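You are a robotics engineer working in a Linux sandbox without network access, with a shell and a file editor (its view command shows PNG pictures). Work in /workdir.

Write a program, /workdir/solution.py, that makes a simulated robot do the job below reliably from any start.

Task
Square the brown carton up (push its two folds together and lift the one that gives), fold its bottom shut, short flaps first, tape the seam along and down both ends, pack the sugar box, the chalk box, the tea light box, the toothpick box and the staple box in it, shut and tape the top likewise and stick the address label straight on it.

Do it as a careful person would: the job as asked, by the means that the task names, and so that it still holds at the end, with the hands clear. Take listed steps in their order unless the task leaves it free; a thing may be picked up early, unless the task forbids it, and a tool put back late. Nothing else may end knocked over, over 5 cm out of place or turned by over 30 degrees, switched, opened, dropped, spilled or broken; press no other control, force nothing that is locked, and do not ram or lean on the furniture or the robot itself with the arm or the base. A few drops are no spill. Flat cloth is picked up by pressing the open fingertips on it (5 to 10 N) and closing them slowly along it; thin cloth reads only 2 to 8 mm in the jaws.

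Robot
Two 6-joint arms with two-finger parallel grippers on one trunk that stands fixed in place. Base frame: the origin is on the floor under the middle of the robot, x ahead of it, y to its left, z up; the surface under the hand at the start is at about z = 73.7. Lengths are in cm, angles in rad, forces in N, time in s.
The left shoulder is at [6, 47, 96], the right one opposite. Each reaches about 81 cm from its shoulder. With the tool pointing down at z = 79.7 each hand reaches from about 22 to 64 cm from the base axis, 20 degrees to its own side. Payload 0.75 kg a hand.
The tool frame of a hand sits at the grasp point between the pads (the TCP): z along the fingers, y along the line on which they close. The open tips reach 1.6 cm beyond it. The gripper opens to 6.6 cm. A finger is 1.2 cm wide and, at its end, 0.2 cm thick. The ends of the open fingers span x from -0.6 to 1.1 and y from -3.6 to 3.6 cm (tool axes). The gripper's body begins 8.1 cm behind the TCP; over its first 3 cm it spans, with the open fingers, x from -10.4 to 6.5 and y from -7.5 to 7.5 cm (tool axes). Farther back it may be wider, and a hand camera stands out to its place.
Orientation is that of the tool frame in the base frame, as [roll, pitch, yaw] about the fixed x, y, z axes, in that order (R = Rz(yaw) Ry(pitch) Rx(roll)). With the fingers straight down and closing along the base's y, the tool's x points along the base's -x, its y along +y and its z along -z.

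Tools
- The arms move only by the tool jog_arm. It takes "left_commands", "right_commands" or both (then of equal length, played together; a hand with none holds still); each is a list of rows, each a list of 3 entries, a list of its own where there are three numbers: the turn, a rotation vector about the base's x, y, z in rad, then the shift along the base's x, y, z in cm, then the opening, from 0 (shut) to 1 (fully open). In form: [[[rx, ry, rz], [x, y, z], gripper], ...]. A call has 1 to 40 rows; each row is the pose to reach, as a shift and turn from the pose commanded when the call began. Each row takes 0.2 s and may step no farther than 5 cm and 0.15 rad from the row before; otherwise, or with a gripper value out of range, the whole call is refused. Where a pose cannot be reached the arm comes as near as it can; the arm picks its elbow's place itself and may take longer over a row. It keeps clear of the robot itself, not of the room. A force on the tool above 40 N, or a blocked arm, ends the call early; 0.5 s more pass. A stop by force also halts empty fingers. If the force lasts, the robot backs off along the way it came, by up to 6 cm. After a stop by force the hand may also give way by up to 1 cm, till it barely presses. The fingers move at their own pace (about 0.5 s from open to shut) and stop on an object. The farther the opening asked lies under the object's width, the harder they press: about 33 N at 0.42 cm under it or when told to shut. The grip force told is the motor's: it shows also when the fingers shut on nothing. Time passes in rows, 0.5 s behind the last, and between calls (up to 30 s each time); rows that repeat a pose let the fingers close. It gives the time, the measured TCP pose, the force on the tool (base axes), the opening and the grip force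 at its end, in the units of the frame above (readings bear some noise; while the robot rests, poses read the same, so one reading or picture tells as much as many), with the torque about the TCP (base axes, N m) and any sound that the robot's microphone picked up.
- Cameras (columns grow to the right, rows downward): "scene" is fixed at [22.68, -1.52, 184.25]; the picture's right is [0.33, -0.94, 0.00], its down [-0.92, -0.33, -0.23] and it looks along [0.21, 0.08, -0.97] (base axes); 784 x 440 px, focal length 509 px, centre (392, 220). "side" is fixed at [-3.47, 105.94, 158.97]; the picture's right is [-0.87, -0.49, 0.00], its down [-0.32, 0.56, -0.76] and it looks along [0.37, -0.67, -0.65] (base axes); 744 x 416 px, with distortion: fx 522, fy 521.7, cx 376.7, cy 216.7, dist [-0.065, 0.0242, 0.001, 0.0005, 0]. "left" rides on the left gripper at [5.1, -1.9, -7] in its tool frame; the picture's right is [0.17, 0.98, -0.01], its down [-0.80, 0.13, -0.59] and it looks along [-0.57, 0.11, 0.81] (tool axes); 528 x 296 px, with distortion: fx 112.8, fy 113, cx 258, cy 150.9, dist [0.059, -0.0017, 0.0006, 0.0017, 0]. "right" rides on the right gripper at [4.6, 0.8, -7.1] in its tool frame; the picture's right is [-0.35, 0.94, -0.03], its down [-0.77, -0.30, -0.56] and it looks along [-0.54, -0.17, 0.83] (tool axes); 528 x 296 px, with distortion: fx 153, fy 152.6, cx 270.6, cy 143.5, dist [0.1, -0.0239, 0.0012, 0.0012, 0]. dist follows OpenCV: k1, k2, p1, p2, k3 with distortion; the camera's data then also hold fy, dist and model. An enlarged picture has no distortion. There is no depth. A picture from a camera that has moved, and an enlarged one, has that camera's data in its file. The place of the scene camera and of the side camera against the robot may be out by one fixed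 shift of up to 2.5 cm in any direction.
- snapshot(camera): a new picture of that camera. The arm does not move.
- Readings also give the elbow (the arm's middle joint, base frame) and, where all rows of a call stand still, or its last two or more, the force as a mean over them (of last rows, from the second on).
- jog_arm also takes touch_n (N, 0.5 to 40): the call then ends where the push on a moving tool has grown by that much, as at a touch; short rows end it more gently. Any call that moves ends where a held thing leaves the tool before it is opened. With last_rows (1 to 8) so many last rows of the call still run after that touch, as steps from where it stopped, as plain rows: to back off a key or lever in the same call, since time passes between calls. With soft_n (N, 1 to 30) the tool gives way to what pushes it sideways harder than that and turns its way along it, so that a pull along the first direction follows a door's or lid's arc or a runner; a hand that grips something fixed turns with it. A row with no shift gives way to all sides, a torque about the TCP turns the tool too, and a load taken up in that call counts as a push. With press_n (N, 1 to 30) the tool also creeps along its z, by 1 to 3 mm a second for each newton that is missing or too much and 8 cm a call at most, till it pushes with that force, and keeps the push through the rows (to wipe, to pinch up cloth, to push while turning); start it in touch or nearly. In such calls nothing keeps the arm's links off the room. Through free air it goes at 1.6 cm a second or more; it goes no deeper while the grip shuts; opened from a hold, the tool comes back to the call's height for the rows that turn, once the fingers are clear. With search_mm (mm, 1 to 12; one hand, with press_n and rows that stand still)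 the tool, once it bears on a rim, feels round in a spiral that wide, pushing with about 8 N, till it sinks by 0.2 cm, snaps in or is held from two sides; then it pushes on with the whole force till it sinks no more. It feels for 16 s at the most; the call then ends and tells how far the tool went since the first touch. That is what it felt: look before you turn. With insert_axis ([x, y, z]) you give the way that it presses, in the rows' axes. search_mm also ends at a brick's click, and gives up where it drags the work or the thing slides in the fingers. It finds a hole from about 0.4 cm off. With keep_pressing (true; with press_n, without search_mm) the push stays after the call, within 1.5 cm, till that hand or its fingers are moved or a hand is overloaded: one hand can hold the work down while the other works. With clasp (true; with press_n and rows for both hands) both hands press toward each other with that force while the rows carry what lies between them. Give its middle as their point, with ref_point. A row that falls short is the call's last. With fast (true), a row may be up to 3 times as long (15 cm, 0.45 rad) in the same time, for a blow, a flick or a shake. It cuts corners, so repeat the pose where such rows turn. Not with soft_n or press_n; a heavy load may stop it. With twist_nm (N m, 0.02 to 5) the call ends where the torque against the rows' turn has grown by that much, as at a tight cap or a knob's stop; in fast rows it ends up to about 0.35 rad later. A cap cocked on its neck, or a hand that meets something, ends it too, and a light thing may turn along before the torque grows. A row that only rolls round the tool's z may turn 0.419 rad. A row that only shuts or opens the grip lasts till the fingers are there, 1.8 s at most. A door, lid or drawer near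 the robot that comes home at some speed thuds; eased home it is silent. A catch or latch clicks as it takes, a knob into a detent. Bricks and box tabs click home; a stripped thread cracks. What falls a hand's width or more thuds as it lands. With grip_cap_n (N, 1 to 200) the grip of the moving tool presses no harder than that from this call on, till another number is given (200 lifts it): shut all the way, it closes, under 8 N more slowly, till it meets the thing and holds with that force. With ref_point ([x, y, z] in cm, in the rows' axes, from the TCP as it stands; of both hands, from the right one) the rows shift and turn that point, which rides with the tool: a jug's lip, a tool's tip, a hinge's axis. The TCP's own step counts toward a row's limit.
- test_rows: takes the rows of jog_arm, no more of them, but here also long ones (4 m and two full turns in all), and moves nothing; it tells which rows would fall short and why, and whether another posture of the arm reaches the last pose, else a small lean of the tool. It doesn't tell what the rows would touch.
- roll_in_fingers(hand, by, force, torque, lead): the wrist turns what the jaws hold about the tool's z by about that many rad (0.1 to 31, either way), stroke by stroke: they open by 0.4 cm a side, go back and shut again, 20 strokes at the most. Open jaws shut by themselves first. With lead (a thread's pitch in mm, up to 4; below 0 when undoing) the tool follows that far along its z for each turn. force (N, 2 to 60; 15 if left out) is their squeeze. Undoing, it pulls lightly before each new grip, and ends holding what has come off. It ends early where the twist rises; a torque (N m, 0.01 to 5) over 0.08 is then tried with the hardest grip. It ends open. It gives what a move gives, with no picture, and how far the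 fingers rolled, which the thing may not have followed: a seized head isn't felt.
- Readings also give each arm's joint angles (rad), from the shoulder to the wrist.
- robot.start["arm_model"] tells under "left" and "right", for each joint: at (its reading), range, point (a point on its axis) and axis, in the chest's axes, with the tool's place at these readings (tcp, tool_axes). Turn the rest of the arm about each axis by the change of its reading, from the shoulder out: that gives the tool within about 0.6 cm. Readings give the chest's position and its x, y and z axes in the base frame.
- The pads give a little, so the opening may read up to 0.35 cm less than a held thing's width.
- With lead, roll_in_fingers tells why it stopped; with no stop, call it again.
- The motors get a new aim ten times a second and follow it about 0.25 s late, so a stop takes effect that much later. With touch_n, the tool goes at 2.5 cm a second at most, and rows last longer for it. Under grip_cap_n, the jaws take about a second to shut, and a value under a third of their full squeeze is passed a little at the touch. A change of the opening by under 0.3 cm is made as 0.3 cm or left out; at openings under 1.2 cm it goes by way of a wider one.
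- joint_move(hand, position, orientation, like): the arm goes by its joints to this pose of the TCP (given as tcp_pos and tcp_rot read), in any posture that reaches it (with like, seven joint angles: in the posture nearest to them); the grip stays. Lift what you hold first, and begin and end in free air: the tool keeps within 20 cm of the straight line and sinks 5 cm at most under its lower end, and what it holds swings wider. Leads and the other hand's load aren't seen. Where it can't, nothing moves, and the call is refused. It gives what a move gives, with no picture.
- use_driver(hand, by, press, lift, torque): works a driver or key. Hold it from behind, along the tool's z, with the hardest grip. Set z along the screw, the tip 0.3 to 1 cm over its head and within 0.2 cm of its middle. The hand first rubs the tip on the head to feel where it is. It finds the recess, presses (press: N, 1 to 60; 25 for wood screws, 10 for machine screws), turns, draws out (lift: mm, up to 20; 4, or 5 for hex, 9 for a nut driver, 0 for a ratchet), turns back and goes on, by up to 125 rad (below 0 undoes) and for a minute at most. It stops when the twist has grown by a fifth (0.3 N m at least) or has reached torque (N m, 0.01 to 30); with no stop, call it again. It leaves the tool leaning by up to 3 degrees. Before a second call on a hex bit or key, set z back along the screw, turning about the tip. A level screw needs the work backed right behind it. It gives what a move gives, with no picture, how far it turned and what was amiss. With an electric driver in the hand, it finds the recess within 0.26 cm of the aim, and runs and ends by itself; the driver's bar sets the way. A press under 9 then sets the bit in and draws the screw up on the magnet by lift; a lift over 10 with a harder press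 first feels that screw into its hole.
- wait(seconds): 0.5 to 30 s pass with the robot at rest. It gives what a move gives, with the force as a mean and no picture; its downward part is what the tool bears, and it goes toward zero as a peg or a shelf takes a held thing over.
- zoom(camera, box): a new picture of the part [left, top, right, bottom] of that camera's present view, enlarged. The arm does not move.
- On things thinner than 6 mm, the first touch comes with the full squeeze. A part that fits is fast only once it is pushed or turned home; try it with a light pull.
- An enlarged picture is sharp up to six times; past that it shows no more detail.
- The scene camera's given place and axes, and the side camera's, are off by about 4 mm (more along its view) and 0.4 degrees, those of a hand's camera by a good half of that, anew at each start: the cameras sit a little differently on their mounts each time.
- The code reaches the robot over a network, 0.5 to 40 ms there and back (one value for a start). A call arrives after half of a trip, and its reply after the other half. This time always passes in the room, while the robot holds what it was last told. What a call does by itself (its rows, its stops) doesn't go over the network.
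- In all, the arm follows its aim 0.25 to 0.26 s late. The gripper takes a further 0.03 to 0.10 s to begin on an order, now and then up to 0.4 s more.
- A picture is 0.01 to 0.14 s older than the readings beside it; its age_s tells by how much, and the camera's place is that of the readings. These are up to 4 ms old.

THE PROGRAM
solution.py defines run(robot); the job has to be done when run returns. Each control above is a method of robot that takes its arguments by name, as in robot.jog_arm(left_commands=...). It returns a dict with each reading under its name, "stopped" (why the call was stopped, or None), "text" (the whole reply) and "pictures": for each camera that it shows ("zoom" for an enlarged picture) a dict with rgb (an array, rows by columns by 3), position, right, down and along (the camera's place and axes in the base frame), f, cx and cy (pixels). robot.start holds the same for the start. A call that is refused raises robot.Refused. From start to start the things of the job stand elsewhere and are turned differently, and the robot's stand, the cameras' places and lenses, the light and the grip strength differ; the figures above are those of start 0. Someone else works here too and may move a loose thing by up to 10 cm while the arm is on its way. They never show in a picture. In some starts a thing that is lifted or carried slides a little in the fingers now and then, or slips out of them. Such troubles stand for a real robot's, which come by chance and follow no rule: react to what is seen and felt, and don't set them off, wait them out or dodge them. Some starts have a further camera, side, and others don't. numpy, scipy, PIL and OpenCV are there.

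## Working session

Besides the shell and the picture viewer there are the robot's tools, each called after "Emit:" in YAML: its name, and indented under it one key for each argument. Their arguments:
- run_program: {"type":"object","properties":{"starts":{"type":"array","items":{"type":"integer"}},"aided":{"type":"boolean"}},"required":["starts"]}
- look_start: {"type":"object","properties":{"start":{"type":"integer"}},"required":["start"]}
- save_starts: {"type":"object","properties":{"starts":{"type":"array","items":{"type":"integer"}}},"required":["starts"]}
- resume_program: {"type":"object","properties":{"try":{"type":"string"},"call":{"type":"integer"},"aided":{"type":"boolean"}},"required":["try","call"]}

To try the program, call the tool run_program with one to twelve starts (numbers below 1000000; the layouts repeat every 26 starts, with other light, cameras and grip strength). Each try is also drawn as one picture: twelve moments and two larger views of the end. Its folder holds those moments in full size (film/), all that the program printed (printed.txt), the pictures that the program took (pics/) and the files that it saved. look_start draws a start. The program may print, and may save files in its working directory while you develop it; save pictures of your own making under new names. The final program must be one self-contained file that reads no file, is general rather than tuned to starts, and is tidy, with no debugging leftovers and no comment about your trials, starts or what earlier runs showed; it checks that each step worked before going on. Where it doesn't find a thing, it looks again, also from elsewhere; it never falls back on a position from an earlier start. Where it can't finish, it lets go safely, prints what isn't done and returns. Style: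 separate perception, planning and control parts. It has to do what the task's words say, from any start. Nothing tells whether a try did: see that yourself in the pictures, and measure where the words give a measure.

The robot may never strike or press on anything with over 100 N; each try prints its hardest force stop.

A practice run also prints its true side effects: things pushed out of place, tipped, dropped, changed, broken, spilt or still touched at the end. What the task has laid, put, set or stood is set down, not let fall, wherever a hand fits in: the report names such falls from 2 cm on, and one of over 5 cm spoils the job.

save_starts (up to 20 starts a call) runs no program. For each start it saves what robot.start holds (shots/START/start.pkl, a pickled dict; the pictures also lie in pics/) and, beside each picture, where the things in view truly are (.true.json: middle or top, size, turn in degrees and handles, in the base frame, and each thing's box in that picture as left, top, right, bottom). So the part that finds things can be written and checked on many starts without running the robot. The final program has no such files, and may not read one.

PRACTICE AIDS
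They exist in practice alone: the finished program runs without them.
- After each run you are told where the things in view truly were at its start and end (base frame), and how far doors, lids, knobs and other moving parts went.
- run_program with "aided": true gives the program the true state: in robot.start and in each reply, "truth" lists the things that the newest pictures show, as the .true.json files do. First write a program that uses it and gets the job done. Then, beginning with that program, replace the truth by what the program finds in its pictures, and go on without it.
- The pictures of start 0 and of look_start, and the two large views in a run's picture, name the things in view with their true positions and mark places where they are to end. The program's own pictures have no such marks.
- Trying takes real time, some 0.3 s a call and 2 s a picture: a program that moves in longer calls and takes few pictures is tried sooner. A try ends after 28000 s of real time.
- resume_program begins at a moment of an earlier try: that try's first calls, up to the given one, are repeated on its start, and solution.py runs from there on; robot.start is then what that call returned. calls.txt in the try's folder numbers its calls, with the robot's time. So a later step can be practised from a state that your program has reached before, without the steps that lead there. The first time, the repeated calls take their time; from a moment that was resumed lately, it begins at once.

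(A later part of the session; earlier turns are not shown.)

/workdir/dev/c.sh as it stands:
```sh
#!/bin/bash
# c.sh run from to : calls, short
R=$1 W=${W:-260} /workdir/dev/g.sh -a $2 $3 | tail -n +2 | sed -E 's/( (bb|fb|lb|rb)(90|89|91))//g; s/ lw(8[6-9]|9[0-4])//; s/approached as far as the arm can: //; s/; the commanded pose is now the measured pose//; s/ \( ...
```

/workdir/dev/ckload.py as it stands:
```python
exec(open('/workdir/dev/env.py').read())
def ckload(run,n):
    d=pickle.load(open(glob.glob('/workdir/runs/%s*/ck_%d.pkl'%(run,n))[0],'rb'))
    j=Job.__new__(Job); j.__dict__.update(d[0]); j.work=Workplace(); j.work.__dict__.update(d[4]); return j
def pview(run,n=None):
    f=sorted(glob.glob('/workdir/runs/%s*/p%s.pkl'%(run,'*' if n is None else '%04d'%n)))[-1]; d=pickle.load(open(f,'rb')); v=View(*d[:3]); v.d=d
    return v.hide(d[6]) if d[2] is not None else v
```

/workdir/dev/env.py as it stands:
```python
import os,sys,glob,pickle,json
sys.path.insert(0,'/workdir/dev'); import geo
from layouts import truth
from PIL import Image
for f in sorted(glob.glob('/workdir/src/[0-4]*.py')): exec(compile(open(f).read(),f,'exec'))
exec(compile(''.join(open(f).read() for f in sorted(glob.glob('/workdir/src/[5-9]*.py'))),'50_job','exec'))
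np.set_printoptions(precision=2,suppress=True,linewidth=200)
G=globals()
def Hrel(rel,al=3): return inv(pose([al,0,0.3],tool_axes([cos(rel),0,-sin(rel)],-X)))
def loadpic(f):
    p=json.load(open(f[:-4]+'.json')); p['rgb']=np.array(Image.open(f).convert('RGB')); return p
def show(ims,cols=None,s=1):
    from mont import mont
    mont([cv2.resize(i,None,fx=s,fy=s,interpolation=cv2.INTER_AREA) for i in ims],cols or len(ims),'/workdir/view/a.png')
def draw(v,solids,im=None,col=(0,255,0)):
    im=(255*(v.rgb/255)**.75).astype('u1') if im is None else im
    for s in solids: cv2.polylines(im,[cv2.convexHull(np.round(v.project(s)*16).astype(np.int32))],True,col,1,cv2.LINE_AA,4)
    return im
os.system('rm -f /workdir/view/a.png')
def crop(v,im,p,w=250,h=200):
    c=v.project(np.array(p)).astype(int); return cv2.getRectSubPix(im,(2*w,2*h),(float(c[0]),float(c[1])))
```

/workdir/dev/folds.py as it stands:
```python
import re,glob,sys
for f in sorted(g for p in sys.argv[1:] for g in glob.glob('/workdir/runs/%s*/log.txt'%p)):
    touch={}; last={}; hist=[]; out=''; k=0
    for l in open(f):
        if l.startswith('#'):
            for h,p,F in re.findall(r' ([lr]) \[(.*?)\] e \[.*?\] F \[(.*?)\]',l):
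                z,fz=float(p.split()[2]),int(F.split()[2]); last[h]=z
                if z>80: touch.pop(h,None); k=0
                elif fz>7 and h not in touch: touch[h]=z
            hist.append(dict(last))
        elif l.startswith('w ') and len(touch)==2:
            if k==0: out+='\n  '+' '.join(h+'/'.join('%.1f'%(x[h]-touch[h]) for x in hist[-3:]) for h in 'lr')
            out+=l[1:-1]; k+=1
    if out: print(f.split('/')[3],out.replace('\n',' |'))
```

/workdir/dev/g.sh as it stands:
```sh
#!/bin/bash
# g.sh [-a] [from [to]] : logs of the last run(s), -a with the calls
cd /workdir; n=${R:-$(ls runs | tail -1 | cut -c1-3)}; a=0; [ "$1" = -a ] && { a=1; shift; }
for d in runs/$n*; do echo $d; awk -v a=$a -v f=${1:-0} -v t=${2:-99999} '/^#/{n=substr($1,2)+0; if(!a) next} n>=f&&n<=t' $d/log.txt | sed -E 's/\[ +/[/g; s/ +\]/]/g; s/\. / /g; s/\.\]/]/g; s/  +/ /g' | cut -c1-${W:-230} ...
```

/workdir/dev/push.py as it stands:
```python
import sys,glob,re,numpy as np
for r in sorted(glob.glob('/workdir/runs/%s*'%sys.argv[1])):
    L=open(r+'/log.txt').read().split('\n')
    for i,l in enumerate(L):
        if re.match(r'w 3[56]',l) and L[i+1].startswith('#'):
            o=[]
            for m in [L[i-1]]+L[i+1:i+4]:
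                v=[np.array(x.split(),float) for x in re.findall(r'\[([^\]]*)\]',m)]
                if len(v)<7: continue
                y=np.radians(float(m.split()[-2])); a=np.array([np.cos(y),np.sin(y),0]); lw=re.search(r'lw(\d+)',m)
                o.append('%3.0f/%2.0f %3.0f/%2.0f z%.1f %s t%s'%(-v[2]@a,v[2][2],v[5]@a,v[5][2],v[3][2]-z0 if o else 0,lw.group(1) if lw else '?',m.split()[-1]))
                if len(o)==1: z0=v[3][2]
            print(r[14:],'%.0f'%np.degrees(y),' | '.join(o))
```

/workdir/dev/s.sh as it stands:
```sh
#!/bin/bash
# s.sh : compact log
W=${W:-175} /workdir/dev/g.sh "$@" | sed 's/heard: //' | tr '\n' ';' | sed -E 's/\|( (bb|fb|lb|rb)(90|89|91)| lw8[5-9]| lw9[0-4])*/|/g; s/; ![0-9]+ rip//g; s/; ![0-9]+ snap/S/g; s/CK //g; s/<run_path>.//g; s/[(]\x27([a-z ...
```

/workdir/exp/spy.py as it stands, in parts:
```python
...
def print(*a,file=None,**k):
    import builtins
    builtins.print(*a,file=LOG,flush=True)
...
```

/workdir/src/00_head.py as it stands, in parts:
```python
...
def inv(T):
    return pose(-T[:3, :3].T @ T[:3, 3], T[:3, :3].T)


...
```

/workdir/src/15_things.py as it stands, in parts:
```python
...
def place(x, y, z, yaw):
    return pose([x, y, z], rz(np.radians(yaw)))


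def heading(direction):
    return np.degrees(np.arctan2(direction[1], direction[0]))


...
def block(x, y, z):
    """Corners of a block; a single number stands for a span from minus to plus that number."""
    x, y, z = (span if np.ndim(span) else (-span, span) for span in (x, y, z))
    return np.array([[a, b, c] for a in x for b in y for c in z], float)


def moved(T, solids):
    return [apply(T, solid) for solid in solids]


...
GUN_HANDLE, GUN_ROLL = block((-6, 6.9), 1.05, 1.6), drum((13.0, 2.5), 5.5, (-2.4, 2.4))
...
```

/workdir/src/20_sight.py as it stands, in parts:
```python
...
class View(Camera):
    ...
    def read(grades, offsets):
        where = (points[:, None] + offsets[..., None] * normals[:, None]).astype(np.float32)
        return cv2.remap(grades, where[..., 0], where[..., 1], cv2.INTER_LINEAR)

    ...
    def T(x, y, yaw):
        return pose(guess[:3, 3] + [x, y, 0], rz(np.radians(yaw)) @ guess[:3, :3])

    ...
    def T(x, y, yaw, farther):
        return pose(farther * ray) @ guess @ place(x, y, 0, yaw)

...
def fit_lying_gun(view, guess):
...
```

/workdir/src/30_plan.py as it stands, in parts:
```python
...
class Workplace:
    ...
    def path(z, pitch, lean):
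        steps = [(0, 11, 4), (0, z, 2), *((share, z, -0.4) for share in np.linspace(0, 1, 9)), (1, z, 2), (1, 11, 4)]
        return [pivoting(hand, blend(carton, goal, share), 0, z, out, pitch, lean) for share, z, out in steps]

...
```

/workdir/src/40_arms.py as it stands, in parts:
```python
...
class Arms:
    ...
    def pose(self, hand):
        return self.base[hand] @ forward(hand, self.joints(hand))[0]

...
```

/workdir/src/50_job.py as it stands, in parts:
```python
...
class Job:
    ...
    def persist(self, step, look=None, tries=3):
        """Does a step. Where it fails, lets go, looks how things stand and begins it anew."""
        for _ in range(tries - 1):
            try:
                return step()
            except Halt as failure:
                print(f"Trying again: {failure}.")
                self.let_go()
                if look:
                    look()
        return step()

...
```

Emit:
run_program:
  starts: [21,3,8,0,1]
  aided: true

```text
start 21: the program ran to its end; ended at 548 s after 252 calls; force stops 3, the hardest at 66 N; side effects: none; picture: runs/116_start21/film.png
truly, at the start (base frame, cm): sugar box middle [49.1, 11.1, 75.7], turned 82.0 degrees; brown carton inside top [45.0, -10.9, 81.7], turned -111.0 degrees; chalk box middle [58.6, 3.4, 75.0], turned -129.0 degrees; tea light box middle [44.2, 25.7, 75.6], turned 10.0 degrees; toothpick box middle [32.6, -6.5, 75.6], turned 31.0 degrees; staple box middle [53.4, 20.5, 75.2], turned -2.0 degrees; address label middle [36.5, -62.9, 81.4], turned -123.0 degrees; brown carton back bottom flap middle [35.4, -23.3, 75.0], turned to 0.0 degrees (shut 90.0, open 0.0); brown carton back wall middle [43.7, -26.5, 75.0], turned to 178.0 degrees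 (shut 90.0, open 0.0); brown carton left bottom flap middle [42.3, -6.6, 74.7], turned to 0.0 degrees (shut 90.0, open 0.0); brown carton front bottom flap middle [40.8, -9.3, 74.0], turned to 0.0 degrees (shut 90.0, open 0.0); brown carton left wall middle [50.2, -9.7, 74.7], turned to 2.0 degrees (shut 90.0, open 0.0); brown carton back top flap middle [51.9, -29.7, 75.0], turned to 0.0 degrees (shut 90.0, open 0.0); red tape gun middle [38.6, -46.0, 76.8], turned 31.0 degrees; brown carton front top flap middle [57.4, -15.7, 74.0], turned to 0.0 degrees (shut 90.0, open 0.0); brown carton left top flap middle [58.1, -12.8, 74.7], turned to 0.0 degrees (shut 90.0, open 0.0)
truly, at the end (base frame, cm): sugar box middle [53.3, 32.6, 75.7], turned 134.0 degrees; brown carton inside top [36.6, 0.9, 91.0], turned -51.0 degrees; chalk box middle [48.1, 42.4, 75.0], turned -6.0 degrees; tea light box middle [44.2, 25.7, 75.6], turned 10.0 degrees; toothpick box middle [37.5, 34.8, 75.6], turned -112.0 degrees; staple box middle [53.4, 20.5, 75.2], turned -2.0 degrees; address label middle [36.5, -62.9, 81.4], turned -123.0 degrees; red tape gun middle [36.2, -51.0, 76.8], turned 24.0 degrees; label feeder middle [38.7, -64.3, 77.6], turned -123.0 degrees
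truly, parts that move: brown carton back bottom flap turns from 90 (shut) to 0 (open) degrees: 0 at the start, -0.5 to 90.3 on the way, 51.8 at the end; brown carton back wall turns from 90 (shut) to 0 (open) degrees: 178 at the start, 45 to 178 on the way, 90 at the end; brown carton left bottom flap turns from 90 (shut) to 0 (open) degrees: 0 at the start, -14.5 to 123.7 on the way, 87.2 at the end; brown carton front bottom flap turns from 90 (shut) to 0 (open) degrees: 0 at the start, -1.5 to 77.3 on the way, 44.8 at the end; brown carton left wall turns from 90 (shut) to 0 (open) degrees: 2 at the start, 2 to 135 on the way, 90 at the end; brown carton back top flap turns from 90 (shut) to 0 (open) degrees: 0 at the start, -2.2 to 0.8 on the way, -2.2 at the end; brown carton front top flap turns from 90 (shut) to 0 (open) degrees: 0 at the start, 0 to 0.2 on the way, 0.2 at the end; brown carton left top flap turns from 90 (shut) to 0 (open) degrees: 0 at the start, 0 to 0 on the way, 0 at the end

start 3: the program ran to its end; ended at 434 s after 192 calls; force stops 1, the hardest at 42 N; side effects: none; picture: runs/116_start3/film.png
truly, at the start (base frame, cm): brown carton middle [39.0, 9.3, 74.0], turned -56.0 degrees; sugar box middle [34.4, 45.6, 75.7], turned -15.0 degrees; brown carton inside top [35.3, 6.8, 81.7], turned -56.0 degrees; chalk box middle [34.4, 27.1, 75.0], turned -79.0 degrees; tea light box middle [50.9, 36.8, 75.6], turned -113.0 degrees; toothpick box middle [47.9, 48.5, 75.6], turned -28.0 degrees; staple box middle [62.4, 36.9, 75.2], turned -117.0 degrees; address label middle [58.9, -36.9, 81.4], turned -78.0 degrees; brown carton front bottom flap middle [31.6, 4.4, 74.0], turned to 0.0 degrees (shut 90.0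, open 0.0); brown carton back bottom flap middle [40.0, -8.1, 75.0], turned to 0.0 degrees (shut 90.0, open 0.0); brown carton left bottom flap middle [30.3, 7.1, 74.7], turned to 0.0 degrees (shut 90.0, open 0.0); brown carton back wall middle [47.4, -3.1, 75.0], turned to 178.0 degrees (shut 90.0, open 0.0); brown carton left wall middle [37.3, 11.8, 74.7], turned to 2.0 degrees (shut 90.0, open 0.0); brown carton front top flap middle [46.4, 14.3, 74.0], turned to 0.0 degrees (shut 90.0, open 0.0); brown carton back top flap middle [54.7, 1.9, 75.0], turned to 0.0 degrees (shut 90.0, open 0.0); brown carton left top flap middle [44.3, 16.6, 74.7], turned to 0.0 degrees (shut 90.0, open 0.0)
truly, at the end (base frame, cm): brown carton middle [32.7, -2.1, 86.5], turned -29.0 degrees; sugar box middle [34.4, 45.6, 75.7], turned -15.0 degrees; brown carton inside top [36.4, 4.6, 91.0], turned -29.0 degrees; chalk box middle [37.5, 30.4, 75.0], turned -57.0 degrees; tea light box middle [50.9, 36.8, 75.6], turned -113.0 degrees; toothpick box middle [47.9, 48.5, 75.6], turned -28.0 degrees; staple box middle [62.4, 36.9, 75.2], turned -117.0 degrees; address label middle [58.9, -36.9, 81.4], turned -78.0 degrees
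truly, parts that move: brown carton front bottom flap turns from 90 (shut) to 0 (open) degrees: 0 at the start, -28.9 to 0.1 on the way, -11.9 at the end; brown carton back bottom flap turns from 90 (shut) to 0 (open) degrees: 0 at the start, -0.1 to 30.6 on the way, 9.9 at the end; brown carton left bottom flap turns from 90 (shut) to 0 (open) degrees: 0 at the start, -15 to 42.3 on the way, 24.4 at the end; brown carton back wall turns from 90 (shut) to 0 (open) degrees: 178 at the start, 45 to 178 on the way, 118.7 at the end; brown carton left wall turns from 90 (shut) to 0 (open) degrees: 2 at the start, 2 to 135 on the way, 66.6 at the end; brown carton front top flap turns from 90 (shut) to 0 (open) degrees: 0 at the start, 0 to 1 on the way, 0.2 at the end; brown carton back top flap turns from 90 (shut) to 0 (open) degrees: 0 at the start, 0 to 0.7 on the way, 0.6 at the end; brown carton left top flap turns from 90 (shut) to 0 (open) degrees: 0 at the start, 0 to 16.4 on the way, 4.3 at the end

start 8: the program ran to its end; ended at 1349 s after 647 calls; force stops 0; side effects: branch carton back top is still touched; branch carton front top is still touched; tape gun is still touched; picture: runs/116_start8/film.png
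truly, at the start (base frame, cm): brown carton middle [35.6, 12.9, 73.4], turned -95.0 degrees; sugar box middle [36.2, 35.0, 75.0], turned 71.0 degrees; brown carton inside top [31.1, 13.2, 81.0], turned -95.0 degrees; chalk box middle [64.1, 14.6, 74.3], turned -6.0 degrees; tea light box middle [54.4, 24.1, 74.9], turned -22.0 degrees; toothpick box middle [67.4, 27.3, 74.9], turned 80.0 degrees; staple box middle [48.9, 48.4, 74.5], turned 83.0 degrees; address label middle [35.0, -40.8, 80.7], turned -79.0 degrees; brown carton back bottom flap middle [25.5, -1.4, 74.3], turned to 0.0 degrees (shut 90.0, open 0.0); brown carton back wall middle [34.4, -2.1, 74.3], turned to 178.0 degrees (shut 90.0, open 0.0); brown carton front bottom flap middle [26.7, 13.6, 73.4], turned to 0.0 degrees (shut 90.0, open 0.0); brown carton back top flap middle [43.3, -2.8, 74.3], turned to 0.0 degrees (shut 90.0, open 0.0); brown carton left bottom flap middle [27.3, 16.5, 74.0], turned to 0.0 degrees (shut 90.0, open 0.0); brown carton left wall middle [35.8, 15.9, 74.0], turned to 2.0 degrees (shut 90.0, open 0.0); brown carton front top flap middle [44.4, 12.2, 73.4], turned to 0.0 degrees (shut 90.0, open 0.0); brown carton left top flap middle [44.3, 15.2, 74.0], turned to 0.0 degrees (shut 90.0, open 0.0)
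truly, at the end (base frame, cm): brown carton middle [38.9, 6.6, 78.4], turned -47.0 degrees; sugar box middle [33.0, 1.3, 75.3], turned 44.0 degrees; brown carton inside top [33.3, 1.4, 74.0], turned -47.0 degrees; chalk box middle [32.4, 1.0, 78.2], turned -137.0 degrees; tea light box middle [37.6, -4.7, 75.6], turned -138.0 degrees; toothpick box middle [26.6, 5.3, 75.6], turned 50.0 degrees; staple box middle [34.5, 2.8, 80.6], turned -136.0 degrees; address label middle [35.0, -40.8, 80.7], turned -79.0 degrees; brown carton left top flap middle [28.2, 6.5, 83.1], turned to 90.0 degrees (shut 90.0, open 0.0); brown carton left wall middle [25.7, 9.4, 78.4], turned to 92.3 degrees (shut 90.0, open 0.0); red tape gun middle [50.9, -18.5, 82.6], turned 136.0 degrees; brown carton back top flap middle [30.0, -0.8, 83.5], turned to 90.3 degrees (shut 90.0, open 0.0); brown carton front top flap middle [36.1, 4.0, 83.5], turned to 90.1 degrees (shut 90.0, open 0.0); brown carton left bottom flap middle [28.2, 6.5, 73.7], turned to 89.7 degrees (shut 90.0, open 0.0); brown carton back wall middle [27.2, -3.4, 78.4], turned to 87.7 degrees (shut 90.0, open 0.0); brown carton back bottom flap middle [30.0, -0.8, 73.4], turned to 90.0 degrees (shut 90.0, open 0.0)
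truly, parts that move: brown carton back bottom flap turns from 90 (shut) to 0 (open) degrees: 0 at the start, -1 to 90.3 on the way, 90 at the end; brown carton back wall turns from 90 (shut) to 0 (open) degrees: 178 at the start, 45 to 178 on the way, 87.7 at the end; brown carton front bottom flap turns from 90 (shut) to 0 (open) degrees: 0 at the start, -1.3 to 90.3 on the way, 90 at the end; brown carton back top flap turns from 90 (shut) to 0 (open) degrees: 0 at the start, -95.2 to 90.3 on the way, 90.3 at the end; brown carton left bottom flap turns from 90 (shut) to 0 (open) degrees: 0 at the start, -13.5 to 133.1 on the way, 89.7 at the end; brown carton left wall turns from 90 (shut) to 0 (open) degrees: 2 at the start, 2 to 135 on the way, 92.3 at the end; brown carton front top flap turns from 90 (shut) to 0 (open) degrees: 0 at the start, -4.8 to 90.3 on the way, 90.1 at the end; brown carton left top flap turns from 90 (shut) to 0 (open) degrees: 0 at the start, -11.9 to 129.3 on the way, 90 at the end

start 0: the program ran to its end; ended at 422 s after 253 calls; force stops 0; side effects: none; picture: runs/116_start0/film.png
truly, at the start (base frame, cm): sugar box middle [33.9, 26.1, 75.5], turned 23.0 degrees; brown carton inside top [34.2, 10.9, 81.6], turned -75.0 degrees; chalk box middle [33.9, 38.5, 74.8], turned -164.0 degrees; tea light box middle [56.4, 30.6, 75.4], turned -141.0 degrees; toothpick box middle [51.7, 38.8, 75.4], turned 162.0 degrees; staple box middle [33.5, 50.5, 75.0], turned -70.0 degrees; address label middle [51.0, -40.3, 81.2], turned -72.0 degrees; brown carton front bottom flap middle [29.9, 9.8, 73.9], turned to 0.0 degrees (shut 90.0, open 0.0); brown carton back bottom flap middle [33.8, -4.7, 74.8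], turned to 0.0 degrees (shut 90.0, open 0.0); brown carton left bottom flap middle [29.5, 12.8, 74.5], turned to 0.0 degrees (shut 90.0, open 0.0); brown carton back wall middle [42.3, -2.4, 74.8], turned to 178.0 degrees (shut 90.0, open 0.0); brown carton left wall middle [37.7, 15.0, 74.5], turned to 2.0 degrees (shut 90.0, open 0.0); brown carton front top flap middle [47.1, 14.3, 73.9], turned to 0.0 degrees (shut 90.0, open 0.0); brown carton left top flap middle [45.9, 17.2, 74.5], turned to 0.0 degrees (shut 90.0, open 0.0); brown carton back top flap middle [50.9, -0.1, 74.8], turned to 0.0 degrees (shut 90.0, open 0.0); red tape gun middle [52.9, -22.1, 76.6], turned 6.0 degrees
truly, at the end (base frame, cm): brown carton middle [40.4, 2.2, 73.9], turned -70.0 degrees; sugar box middle [42.1, 48.7, 75.5], turned 93.0 degrees; brown carton inside top [36.2, 0.7, 81.6], turned -70.0 degrees; chalk box middle [33.9, 38.5, 74.8], turned -164.0 degrees; tea light box middle [56.4, 30.6, 75.4], turned -141.0 degrees; toothpick box middle [51.7, 38.8, 75.4], turned 162.0 degrees; staple box middle [33.5, 50.5, 75.0], turned -70.0 degrees; address label middle [51.0, -40.3, 81.2], turned -72.0 degrees; brown carton back wall middle [45.5, -11.9, 74.8], turned to 178.0 degrees (shut 90.0, open 0.0); brown carton left wall middle [39.3, 5.0, 74.5], turned to 2.0 degrees (shut 90.0, open 0.0); brown carton left bottom flap middle [31.4, 2.1, 74.5], turned to 0.1 degrees (shut 90.0, open 0.0); brown carton back bottom flap middle [37.1, -14.9, 74.8], turned to 0.1 degrees (shut 90.0, open 0.0); brown carton left top flap middle [47.3, 7.9, 74.5], turned to 0.1 degrees (shut 90.0, open 0.0); brown carton back top flap middle [53.8, -8.9, 74.8], turned to 0.1 degrees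 (shut 90.0, open 0.0); red tape gun middle [55.8, -26.6, 76.6], turned 0.0 degrees; brown carton front bottom flap middle [32.0, -0.8, 73.9], turned to 0.1 degrees (shut 90.0, open 0.0)
truly, parts that move: brown carton front bottom flap turns from 90 (shut) to 0 (open) degrees: 0 at the start, 0 to 0.1 on the way, 0.1 at the end; brown carton back bottom flap turns from 90 (shut) to 0 (open) degrees: 0 at the start, 0 to 0.1 on the way, 0.1 at the end; brown carton left bottom flap turns from 90 (shut) to 0 (open) degrees: 0 at the start, 0 to 0.1 on the way, 0.1 at the end; brown carton back wall turns from 90 (shut) to 0 (open) degrees: 178 at the start, 175 to 178 on the way, 178 at the end; brown carton left wall turns from 90 (shut) to 0 (open) degrees: 2 at the start, 2 to 5 on the way, 2 at the end; brown carton front top flap turns from 90 (shut) to 0 (open) degrees: 0 at the start, 0 to 0 on the way, 0 at the end; brown carton left top flap turns from 90 (shut) to 0 (open) degrees: 0 at the start, 0 to 0.1 on the way, 0.1 at the end; brown carton back top flap turns from 90 (shut) to 0 (open) degrees: 0 at the start, 0 to 0.1 on the way, 0.1 at the end

start 1: the program ran to its end; ended at 1484 s after 677 calls; force stops 0; side effects: none; picture: runs/116_start1/film.png
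truly, at the start (base frame, cm): brown carton middle [46.8, 10.4, 74.5], turned -98.0 degrees; sugar box middle [55.5, 43.5, 76.1], turned -50.0 degrees; brown carton inside top [42.4, 11.1, 82.1], turned -98.0 degrees; chalk box middle [62.6, 29.9, 75.4], turned 158.0 degrees; tea light box middle [36.9, 35.6, 76.0], turned -44.0 degrees; toothpick box middle [51.3, 34.5, 76.0], turned -165.0 degrees; staple box middle [38.4, 46.2, 75.6], turned -72.0 degrees; address label middle [38.6, -38.9, 81.8], turned -98.0 degrees; brown carton back bottom flap middle [35.8, -3.1, 75.4], turned to 0.0 degrees (shut 90.0, open 0.0); brown carton back wall middle [44.6, -4.4, 75.4], turned to 178.0 degrees (shut 90.0, open 0.0); brown carton front bottom flap middle [38.0, 11.7, 74.5], turned to 0.0 degrees (shut 90.0, open 0.0); brown carton left bottom flap middle [38.8, 14.6, 75.1], turned to 0.0 degrees (shut 90.0, open 0.0); brown carton back top flap middle [53.4, -5.7, 75.4], turned to 0.0 degrees (shut 90.0, open 0.0); brown carton left wall middle [47.2, 13.4, 75.1], turned to 2.0 degrees (shut 90.0, open 0.0); red tape gun middle [41.8, -24.3, 77.2], turned -14.0 degrees; brown carton front top flap middle [55.6, 9.1, 74.5], turned to 0.0 degrees (shut 90.0, open 0.0)
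truly, at the end (base frame, cm): brown carton middle [46.4, 12.7, 79.5], turned -35.0 degrees; sugar box middle [41.1, 5.0, 76.4], turned -125.0 degrees; brown carton inside top [42.0, 6.4, 75.1], turned -35.0 degrees; chalk box middle [41.2, 5.3, 79.3], turned 55.0 degrees; tea light box middle [46.7, 1.7, 76.7], turned -124.0 degrees; toothpick box middle [34.4, 8.7, 76.7], turned 64.0 degrees; staple box middle [42.7, 7.2, 81.7], turned -125.0 degrees; address label middle [40.3, 3.8, 84.8], turned 56.0 degrees
truly, parts that move: brown carton back bottom flap turns from 90 (shut) to 0 (open) degrees: 0 at the start, -0.5 to 90.3 on the way, 90 at the end; brown carton back wall turns from 90 (shut) to 0 (open) degrees: 178 at the start, 45 to 178 on the way, 90.4 at the end; brown carton front bottom flap turns from 90 (shut) to 0 (open) degrees: 0 at the start, 0 to 90.3 on the way, 90 at the end; brown carton left bottom flap turns from 90 (shut) to 0 (open) degrees: 0 at the start, -13.7 to 127.3 on the way, 89.7 at the end; brown carton back top flap turns from 90 (shut) to 0 (open) degrees: 0 at the start, -97.8 to 90.3 on the way, 90.3 at the end; brown carton left wall turns from 90 (shut) to 0 (open) degrees: 2 at the start, 2 to 135 on the way, 89.6 at the end; brown carton front top flap turns from 90 (shut) to 0 (open) degrees: 0 at the start, -5.2 to 90.3 on the way, 90.2 at the end; brown carton left top flap turns from 90 (shut) to 0 (open) degrees: 0 at the start, -13.3 to 125.8 on the way, 90 at the end
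```

```bash
cd /workdir && sed -i "s|s/ t=\[0-9\]+//g;|s/ t=[0-9]+//g; s/the force on the tool passed its limit at//g; s/ [(]the read[^;]*//g; s/Trying again: stopped[^;]*/again/g; s/Trying again/again/g; s/out of reach, approached as far as the arm can: row [0-9]+//g; s/MOVED#[0-9]+ brown carton [[][^]]*[]] [[][^]]*8[5-7][.0-9]*[]];//g;|" dev/s.sh; dev/s.sh; python3 dev/push.py 116; python3 dev/folds.py 116
```

```text
runs/116_start0;calibrate 70;SLID#78 sugar box [-0.6 0.6 0.2];w 35.9; !95 stopped in row 1 (right hand): the arm was blocked; the commanded pose is now the measured;again;w 36.0; !125 stopped in row 1 (right hand): the arm was blocked; the commanded pose is now the measured;again;w 35.9; !152 stopped in row 6 (right hand): the arm was blocked; the commanded pose is now the measured;again;w 36.0; !179 stopped in row 6 (right hand): the arm was blocked; the commanded pose is now the measured;again;w 36.0; !216 stopped in row 6 (right hand): the arm was blocked (hand on something outside); the comman;again;w 36.0; !251 stopped in row 6 (right hand): the arm was blocked; the commanded pose is now the measured;FAIL [steps square_up persist attempt open_carton ('_pf2', 2307), push_folds] Halt: stopped in row 
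runs/116_start1;calibrate 65;w 36.0; !103 stopped in row 6 (left hand): the arm was blocked; the commanded pose is now the measured ;again;w 36.1;w 35.0; fit#151 [0.5 -2.1] -0 [2] | ;square_up 151;[-1 68 1 66] ;[53 85 52 85] ;shut_bottom 200S;-r_R_;rRRR_;-----RRR_;r-RR_S;tape_bottom 289;SLID#339 toothpick box [-0.7 0.1 -0.2];SLID#363 tea light box [-0.6 0.1 -0.2];SLID#389 sugar box [-0.8 -0 -0.2];SLID#424 chalk box [-0.9 0.3 -0.2];SLID#440 staple box [-0.7 -0.1 -0.2];fill 445;[-1 68 -58 75] ;[52 98 49 85] ;shut_top 483;r-_R_;----RRR_;----RRR_;r-R__S;tape_top 586;stick_label 637;return_gun 664;label [-3 0.3 4.9] 1.0 [84.7, 84.8]
runs/116_start21;calibrate 64;MOVED#66 sugar box [49.1 11.1 75.7] [44.5 12.3 75.7];MOVED#67 sugar box [44.5 12.3 75.7] [40.4 13.3 75.7];SLID#85 toothpick box [-0.6 0.4 -0];MOVED#93 chalk box [58.6 3.4 75] [52.1 8.6 75];w 36.2;w 35.1;square_up 153;[0 72 -1 64] ; fit#203 [-0.4 -2] -1 [3 3 0 0 0] err -0.1 -0.6 -1 | ;[53 85 50 85] ;shut_bottom 203; !222 stopped in row 5 (right hand):  66 N;again; !236 stopped in row 6 (right hand):  49 N;again; !251 stopped in row 5 (right hand):  49 N;FAIL [steps tape_bottom persist tape_seam take_gun lift_gun first] Halt: stopped in row 5
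runs/116_start3;calibrate 65;w 36.0;w 35.0; fit#116 [0.3 -4.7] -0 [2] | ;square_up 116; fit#141 [0.1 6.4] 1 [-5 2 0 -2 -21] err 0.1 0.1 -0 | ; fit#143 [0.1 6.3] 1 [-5 2 0 -2 -20] err 0.1 0.1 -0 | ;[2 70 -2 50] ; !164 stopped in row 2 (left hand):  42 N;again; fit#173 [-3.9 -3.2] 13 [-5 13 10 -3 10] err 0.6 3.9 0 | ; fit#175 [-3.8 -3.2] 13 [-5 13 9 -3 10] err 0.6 3.9 0 | ; fit#186 [2.7 -0.1] 16 [-22 14 29 0 8] err 0.5 2.9 -0 | ;again: the right hand cannot reach [45 -0 94].; fit#190 None | C[32.7 -2.1 86.5] -29 90; fit#192 None | C[32.7 -2.1 86.5] -29 90;FAIL [steps shut_bottom fold_flaps persist <lambda> ('_sc2', 2326), see_carton] Halt: the carton do
runs/116_start8;calibrate 67;w 35.8;w 34.7; fit#112 [0.7 -2.6] 1 [3] | ;square_up 112;[-2 59 1 65] ; fit#161 [-0.3 -2.3] 0 [2 7 0 -6 0] err -0.4 0.1 -0 | ;[57 85 44 85] ;shut_bottom 161; !178 stopped in row 13 (right hand): the held thing left the tool; the commanded pose is now th;again;r-_R_;r-RRR_;-----RRR_;r-R__S;tape_bottom 280;MOVED#326 toothpick box [67.4 27.3 74.9] [70.7 31 74.9];MOVED#327 toothpick box [70.7 31 74.9] [73.7 34.4 74.9];MOVED#349 toothpick box [73.7 34.4 74.9] [66.1 36.4 74.9];fill 489;[-2 64 -54 76] ;[50 93 52 85] ;shut_top 527;r-___;again: the tape did not stick.S;r-___;again: the tape did not stick.S;r-___;FAIL [steps tape_top persist tape_seam tape_first_half ('_st2', 2320), stick] Halt: the tape did no;
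116_start0 -75   7/ 1   1/-1 z0.0 2 t0 |  19/ 1  19/-4 z0.4 5 t0 |   0/ 0   2/ 1 z0.6 3 t0
116_start0 -74   7/ 1   2/-1 z0.0 2 t0 |  18/-2  17/-4 z0.6 5 t0 |   1/-1   3/ 0 z0.6 2 t0
116_start0 -73   6/ 1   4/-2 z0.0 2 t0 |   0/ 0   0/ 0 z1.0 5 t0
116_start0 -74   7/ 0   4/-4 z0.0 2 t0 |   0/ 0   1/ 0 z1.0 5 t0
116_start0 -71   1/ 2   3/ 1 z0.0 2 t0 |  -0/-1   1/ 0 z0.8 4 t0
116_start0 -70  -0/ 1   6/-1 z0.0 2 t0 |   0/ 2  -0/ 0 z0.9 2 t0
116_start1 -99   4/ 0  -0/-2 z0.0 2 t0 |  -0/ 0  -1/-1 z0.7 4 t0
116_start1 -98   6/ 1   0/-1 z0.0 2 t0 |  21/ 2  15/-3 z0.7 5 t0 |  21/ 1  19/-3 z2.6 12 t0 |  18/ 1  16/ 0 z5.2 23 t0
116_start1 -100   6/-1   7/-2 z0.0 30 t0 |   5/ 1  -1/ 0 z2.3 40 t0 |   4/ 1  -3/-1 z5.2 57 t1 |   4/ 1   0/ 1 z7.6 74 t1
116_start21 -111   8/ 3   2/-2 z0.0 2 t1 |  12/ 1  13/-5 z0.8 2 t1 |  14/ 0  12/-4 z2.6 12 t0 |  12/ 0  12/-1 z5.1 22 t0
116_start21 -110   5/ 1   6/-2 z0.0 30 t0 |   2/-3   5/-1 z2.5 40 t0 |   1/-3   2/ 0 z5.4 55 t1 |   3/ 1   4/ 3 z8.0 75 t1
116_start3 -56  -1/ 0   4/ 0 z0.0 2 t1 |  10/ 0  14/-3 z0.6 6 t0 |  12/ 0  14/-2 z2.6 14 t0 |  11/-2  12/ 0 z5.2 24 t0
116_start3 -56   2/ 0   3/-1 z0.0 30 t0 |   7/ 2   3/-1 z2.6 42 t0 |   6/ 2   2/-1 z5.7 57 t0 |   6/ 3   2/-2 z7.6 76 t1
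116_start8 -94   6/ 0   3/-2 z0.0 2 t0 |  22/-2  16/-5 z0.7 5 t0 |  18/-1  19/-3 z2.6 12 t1 |  15/-3  15/ 0 z5.1 22 t1
116_start0  |  l0.2/0.2/0.3 r0.7/0.8/0.7 35.9 |  l0.3/0.3/0.4 r0.9/1.0/0.9 36.0 |  l0.2/0.3/0.3 r0.6/0.7/0.7 35.9 |  l0.1/0.2/0.2 r0.8/0.8/0.8 36.0 |  l0.3/0.2/0.2 r0.6/0.6/0.7 36.0
116_start1  |  l0.3/0.1/0.2 r0.6/0.6/0.5 36.0 |  l0.1/0.1/0.1 r1.0/1.0/0.9 36.1
116_start21  |  l0.1/0.0/0.2 r0.7/0.7/0.6 36.2
116_start3  |  l0.2/0.1/0.0 r0.7/0.9/1.2 36.0
116_start8  |  l0.1/0.1/0.2 r0.8/0.9/0.9 35.8
```

```bash
cd /workdir && dev/c.sh 116_start21 216 223 | cut -d'|' -f1 | cut -c1-100; dev/c.sh 116_start3 124 165 | sed -E 's/ o [0-9.]+//g; s/86.5] / /' | cut -c1-150 | awk 'NR<=18 || NR>28'; python3 dev/w.py r=116_start1 'v*end.png' 'v*legs.png'; cat dev/w.py
```

```text
#220 r [31.4 -54.9 82.7] e [0 -0 .1] F [1 0 2] o 4.8 
#222 r [32.3 -54.4 80.1] e [-.7 0 3.5] F [-3 2 2] o 4.7 
 !222 stopped in row 5 (right hand): the force on the tool passed its limit at 66 N (the reading
#223 
Trying again: stopped in row 5 (right hand): the force on the tool passed its limit at 66 N (the rea
#124 l [35.9 11.1 96.5] e [-.1 0 -0] F [4 -4 0] r [35.9 -11.1 96.6] e [-.1 0 0] F [3 4 1] | lb-4 rb-4 C[27.9 -.3  -89 90
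#125 l [29.5 9.6 96.9] e [-.1 0 .1] F [1 -1 1] r [45.2 -6.1 96.8] e [-.1 0 .1] F [1 1 2] | lb-5 rb-4 C[31.9 -4.7 86.8] -43 90
#126 l [29.5 9.6 96.7] e [-.1 0 -.1] F [2 -2 2] r [45.3 -6.1 96.7] e [-.1 0 -0] F [0 1 2] | C[31.9 -4.6  -43 90
#127 l [29.5 9.6 100.6] e [-.1 0 0] F [0 0 -3] r [45.3 -6.1 100.7] e [0 0 .2] F [-6 -6 -2] | C[31.9 -4.6  -43 90
#128 l [9.8 75.7 106] e [-.2 -.3 0] F [0 1 3] r [9.8 -76.1 105.8] e [-.2 -.1 -.2] F [0 -5 2] | C[31.9 -4.6  -43 90
#130 l [27.3 9.6 101.1] e [-.1 -.3 .1] F [-2 4 -1] r [46 -7.3 101.3] e [-.2 .2 .3] F [-6 -5 -2] | C[31.9 -4.6  -43 90
#131 l [27.2 9.7 96.5] e [-.2 -.1 0] F [0 -1 2] r [45.8 -7.3 96.2] e [-.4 .2 -.3] F [2 2 2] | C[31.9 -4.6  -43 90
#132 l [29.3 7.9 96.7] e [-.2 0 -.3] F [-6 8 0] r [43.9 -5.7 96.1] e [-.1 -.1 -.8] F [9 2 0] | lb18 rb13 C[31.6 -4.6 86.7] -43 91
#133 l [31.5 6.1 95.7] e [.1 0 0] F [1 -1 2] r [41.8 -3.5 96] e [-.4 .3 .3] F [2 0 1] | lb31 C[28.6 -1.5  -43 90
#134 l [32.7 4.8 91] e [-.1 -.1 .2] F [-2 2 4] r [40.3 -2.2 90.7] e [-.6 .4 -.1] F [-6 -7 -2] | lb34 rb2 C[26.7 .6  -44 89
#135 l [32.2 5.7 89.1] e [.3 0 1.1] F [-2 5 13] r [42.4 -3.4 89.7] e [.7 0 1.7] F [1 1 17] | lb40 rb2 C[26.9 .5  -44 90
#136 | lb40 rb2 C[26.9 .5  -44 90
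#137 l [32.7 4.8 91.8] e [-.1 -.1 .1] F [4 -5 0] r [41 -2.6 91.8] e [.2 0 .1] F [9 7 0] | lb28 C[27.1 -.1  -42 90
#138 l [32.1 5.3 94.2] e [-.1 -.1 0] F [0 0 -3] r [41.3 -3.2 94.3] e [0 -.1 .1] F [6 6 1] | lb25 C[27.1 -.1  -42 90
#139 l [30.3 7.2 101.7] e [.1 -.1 0] F [0 0 -2] r [43.3 -4.8 101.9] e [0 .1 .2] F [3 3 -1] | lb25 C[27.1 -.1  -42 90
#140 l [9.8 75.8 106] e [-.2 -.2 0] F [1 -1 2] r [10.1 -75.9 106] e [.1 .1 0] F [1 0 2] | C[27.1 -.1  -42 90
 fit#141 [.1 6.4] 1 [-5 2 0 -2 -21] err .1 .1 0 | 
 fit#143 [.1 6.3] 1 [-5 2 0 -2 -20] err .1 .1 0 | 
#153 l [9.9 75.9 106] e [-.1 -.1 0] F [0 0 1] r [10 -75.9 106] e [0 .1 0] F [0 -4 2] | C[31.6 -4.4  -45 90
#155 l [45 38.6 106.4] e [14.5 21.4 4.9] F [3 -2 0] | lb25 C[31.6 -4.4  -45 90
#156 l [30.5 17.1 101.4] e [.1 -.1 -.1] F [2 -4 -1] | lb25 C[31.6 -4.4  -45 90
#157 r [35.5 1.3 102] e [0 -0 .1] F [-5 -6 -2] | lb25 C[31.6 -4.4  -45 90
#158 l [33.2 15 100] e [0 0 0] F [-3 3 1] r [35.5 1.3 97.8] e [0 -.1 -.2] F [4 5 1] | lb25 C[31.6 -4.4  -45 90
#159 l [36.5 12.1 97.5] e [-.1 -.1 .1] F [-3 4 2] | lb27 C[31.7 -4.5  -46 90
#160 l [36.7 12 97.6] e [0 -.2 .2] F [-2 2 2] | lb25 lw85 C[32.9 -4.7  -39 90
#161 r [35.6 1.3 90.2] e [.1 0 .3] F [-6 -7 -2] | lb25 lw85 C[32.9 -4.6  -39 90
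#162 l [34.3 9.2 97.5] e [.6 0 1.6] F [2 2 11] | bb13 fb-8 lb28 lw69 rb-3 C[30 -4.1 87.1] -39 90
#163 l [33.2 8 96.9] e [.4 -.3 2.9] F [0 2 18] r [35.6 1.3 100.2] e [.1 0 .2] F [6 8 2] | bb30 fb-28 lb41 lt16 lw52 rb-17 C[28.4 -.4 86.9] -39 91
#164 l [31.9 7 97.5] e [-.6 -1 4.6] F [-2 2 4] | bb31 fb-29 lb42 lt14 lw52 rb-17 C[27.5 -1.1 87] -41 88
 !164 stopped in row 2 (left hand): the force on the tool passed its limit at 42 N (the readings
#165 | bb30 fb-28 lb42 lt13 lw53 rb-16 C[27.5 -1.3 87] -41 88
Trying again: stopped in row 2 (left hand): the force on the tool passed its limit at 42 N (the readings are from after the stop).
import sys,glob
from PIL import Image,ImageDraw
a=dict(x.split('=') for x in sys.argv[1:] if '=' in x); H=int(a.get('h',300)); W=int(a.get('w',1200))
d=sorted(glob.glob('/workdir/runs/%s*'%a.get('r','')))[-1]
fs=[f for p in sys.argv[1:] if '=' not in p for f in sorted(glob.glob(d+'/'+p))]; x=y=0; o=Image.new('RGB',(W,3000)); mx=0
for f in fs:
    m=Image.open(f).convert('RGB'); m=m.resize((m.width*H//m.height,H),Image.LANCZOS); ImageDraw.Draw(m).text((2,2),f.split('/')[-1][:-4],fill='yellow')
    if x+m.width>W: x=0; y+=H
    o.paste(m,(x,y)); x+=m.width; mx=max(mx,x)
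o.crop((0,0,mx,y+H)).save('/workdir/view/a.png')
```

View /workdir/view/a.png

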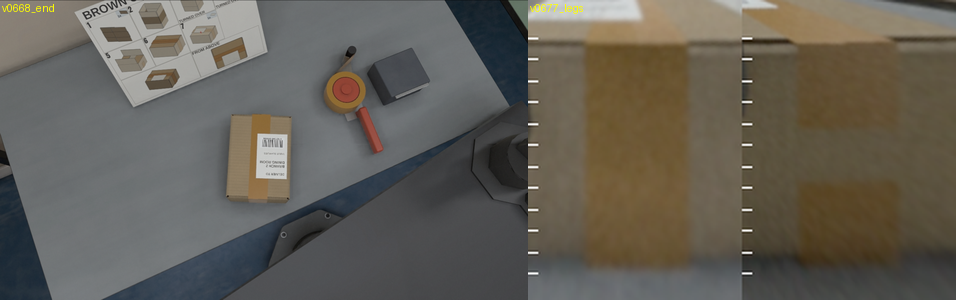

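```bash
cd /workdir && cat > /tmp/a.py <<'E'
exec(open('/workdir/dev/ckload.py').read())
ims=[]
v0=pview('116_start21',216) if os.path.exists('/workdir/runs/116_start21/p0216.pkl') else None
print([f[-8:-4] for f in sorted(glob.glob('/workdir/runs/116_start21/p02*'))])
v=pview('116_start21',221); t=v.d[3]['red tape gun']; Gt=place(*t['handles'][0],t['yaw']); T=v.d[7]['right']
seen=fit_lying_gun(v,Gt); print(Gt[:3,3],seen[:3,3],heading(seen[:3,0]),(inv(seen)@T)[:3], v.d[5]['right_joint angles'])
j=ckload('116_start21',203)
im=draw(v,moved(seen,[GUN_HANDLE,GUN_ROLL])+j.work.feeder); im=draw(v,moved(T@pose(6*Z),[block((-.6,1.1),(2.4,2.6),(1.5,1.6)),block((-.6,1.1),(-2.6,-2.4),(1.5,1.6))]),im,(255,255,0)); ims.append(cv2.resize(im,(640,360)))
v=pview('116_start8',553 if os.path.exists('/workdir/runs/116_start8/p0553.pkl') else None); ims.append(cv2.resize(draw(v,[]),(640,360)))
show(ims)
E
python3 /tmp/a.py; dev/c.sh 116_start8 528 580 | sed -E 's/ o [0-9.]+//g; s/78.4] / /; s/ [a-z]t(89|90)//g' | grep -B9 -A2 -m1 '^r-___' | cut -c1-120
```

```text
['0203', '0204', '0215', '0219', '0221', '0229', '0233', '0235', '0243', '0247', '0250']
[ 28.4 -56.4  76.8] [ 29.52 -55.78  76.8 ] 23.057286918623365 [[ 0.98 -0.09  0.18  1.56]
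 [-0.09 -1.   -0.02  0.17]
 [ 0.18  0.   -0.98  7.48]] [-0.368, -0.084, 0.0, 2.505, 0.12, 0.604, 2.215]
#549 l [29.6 4.3 84.2] e [-.5 -.3 .1] F [-3 2 16] | C[40.6 5  -45 90
#550 r [60.1 -21.3 88.1] e [-.1 0 -.2] F [-3 -2 -2] | C[40.6 5  -45 90
#553 r [59.3 -20.3 85.1] e [-.1 .2 -.4] F [1 0 -2] | C[40.6 5  -45 90
#554 r [58.4 -19.4 84.7] e [-.4 .6 -.5] F [4 -3 -2] | C[40.5 5.1  -44 90
 !554 heard: rip
#555 r [58.2 -19.6 84.4] e [-.3 0 -.9] F [5 -2 -5] | C[40.5 5.1  -44 90
#556 r [58.1 -19.8 85.1] e [-.2 -.1 -.5] F [7 -3 -11] | C[40.5 5.1  -44 90
#557 r [58 -19.9 85.6] e [0 -.2 -.4] F [9 -3 -11] | C[40.5 5.1  -44 90
#558 r [58 -20.1 85.4] e [.2 -.7 -.5] F [9 -4 -10] | C[40.5 5.1  -44 90
r-___
Trying again: the tape did not stick.
#559 l [29.7 4.2 84.3] e [-.4 -.4 .2] F [-3 3 5] r [58 -20.2 85.6] e [.3 -.8 -.4] F [6 0 -9] | C[40.5 5.1  -44 90
```

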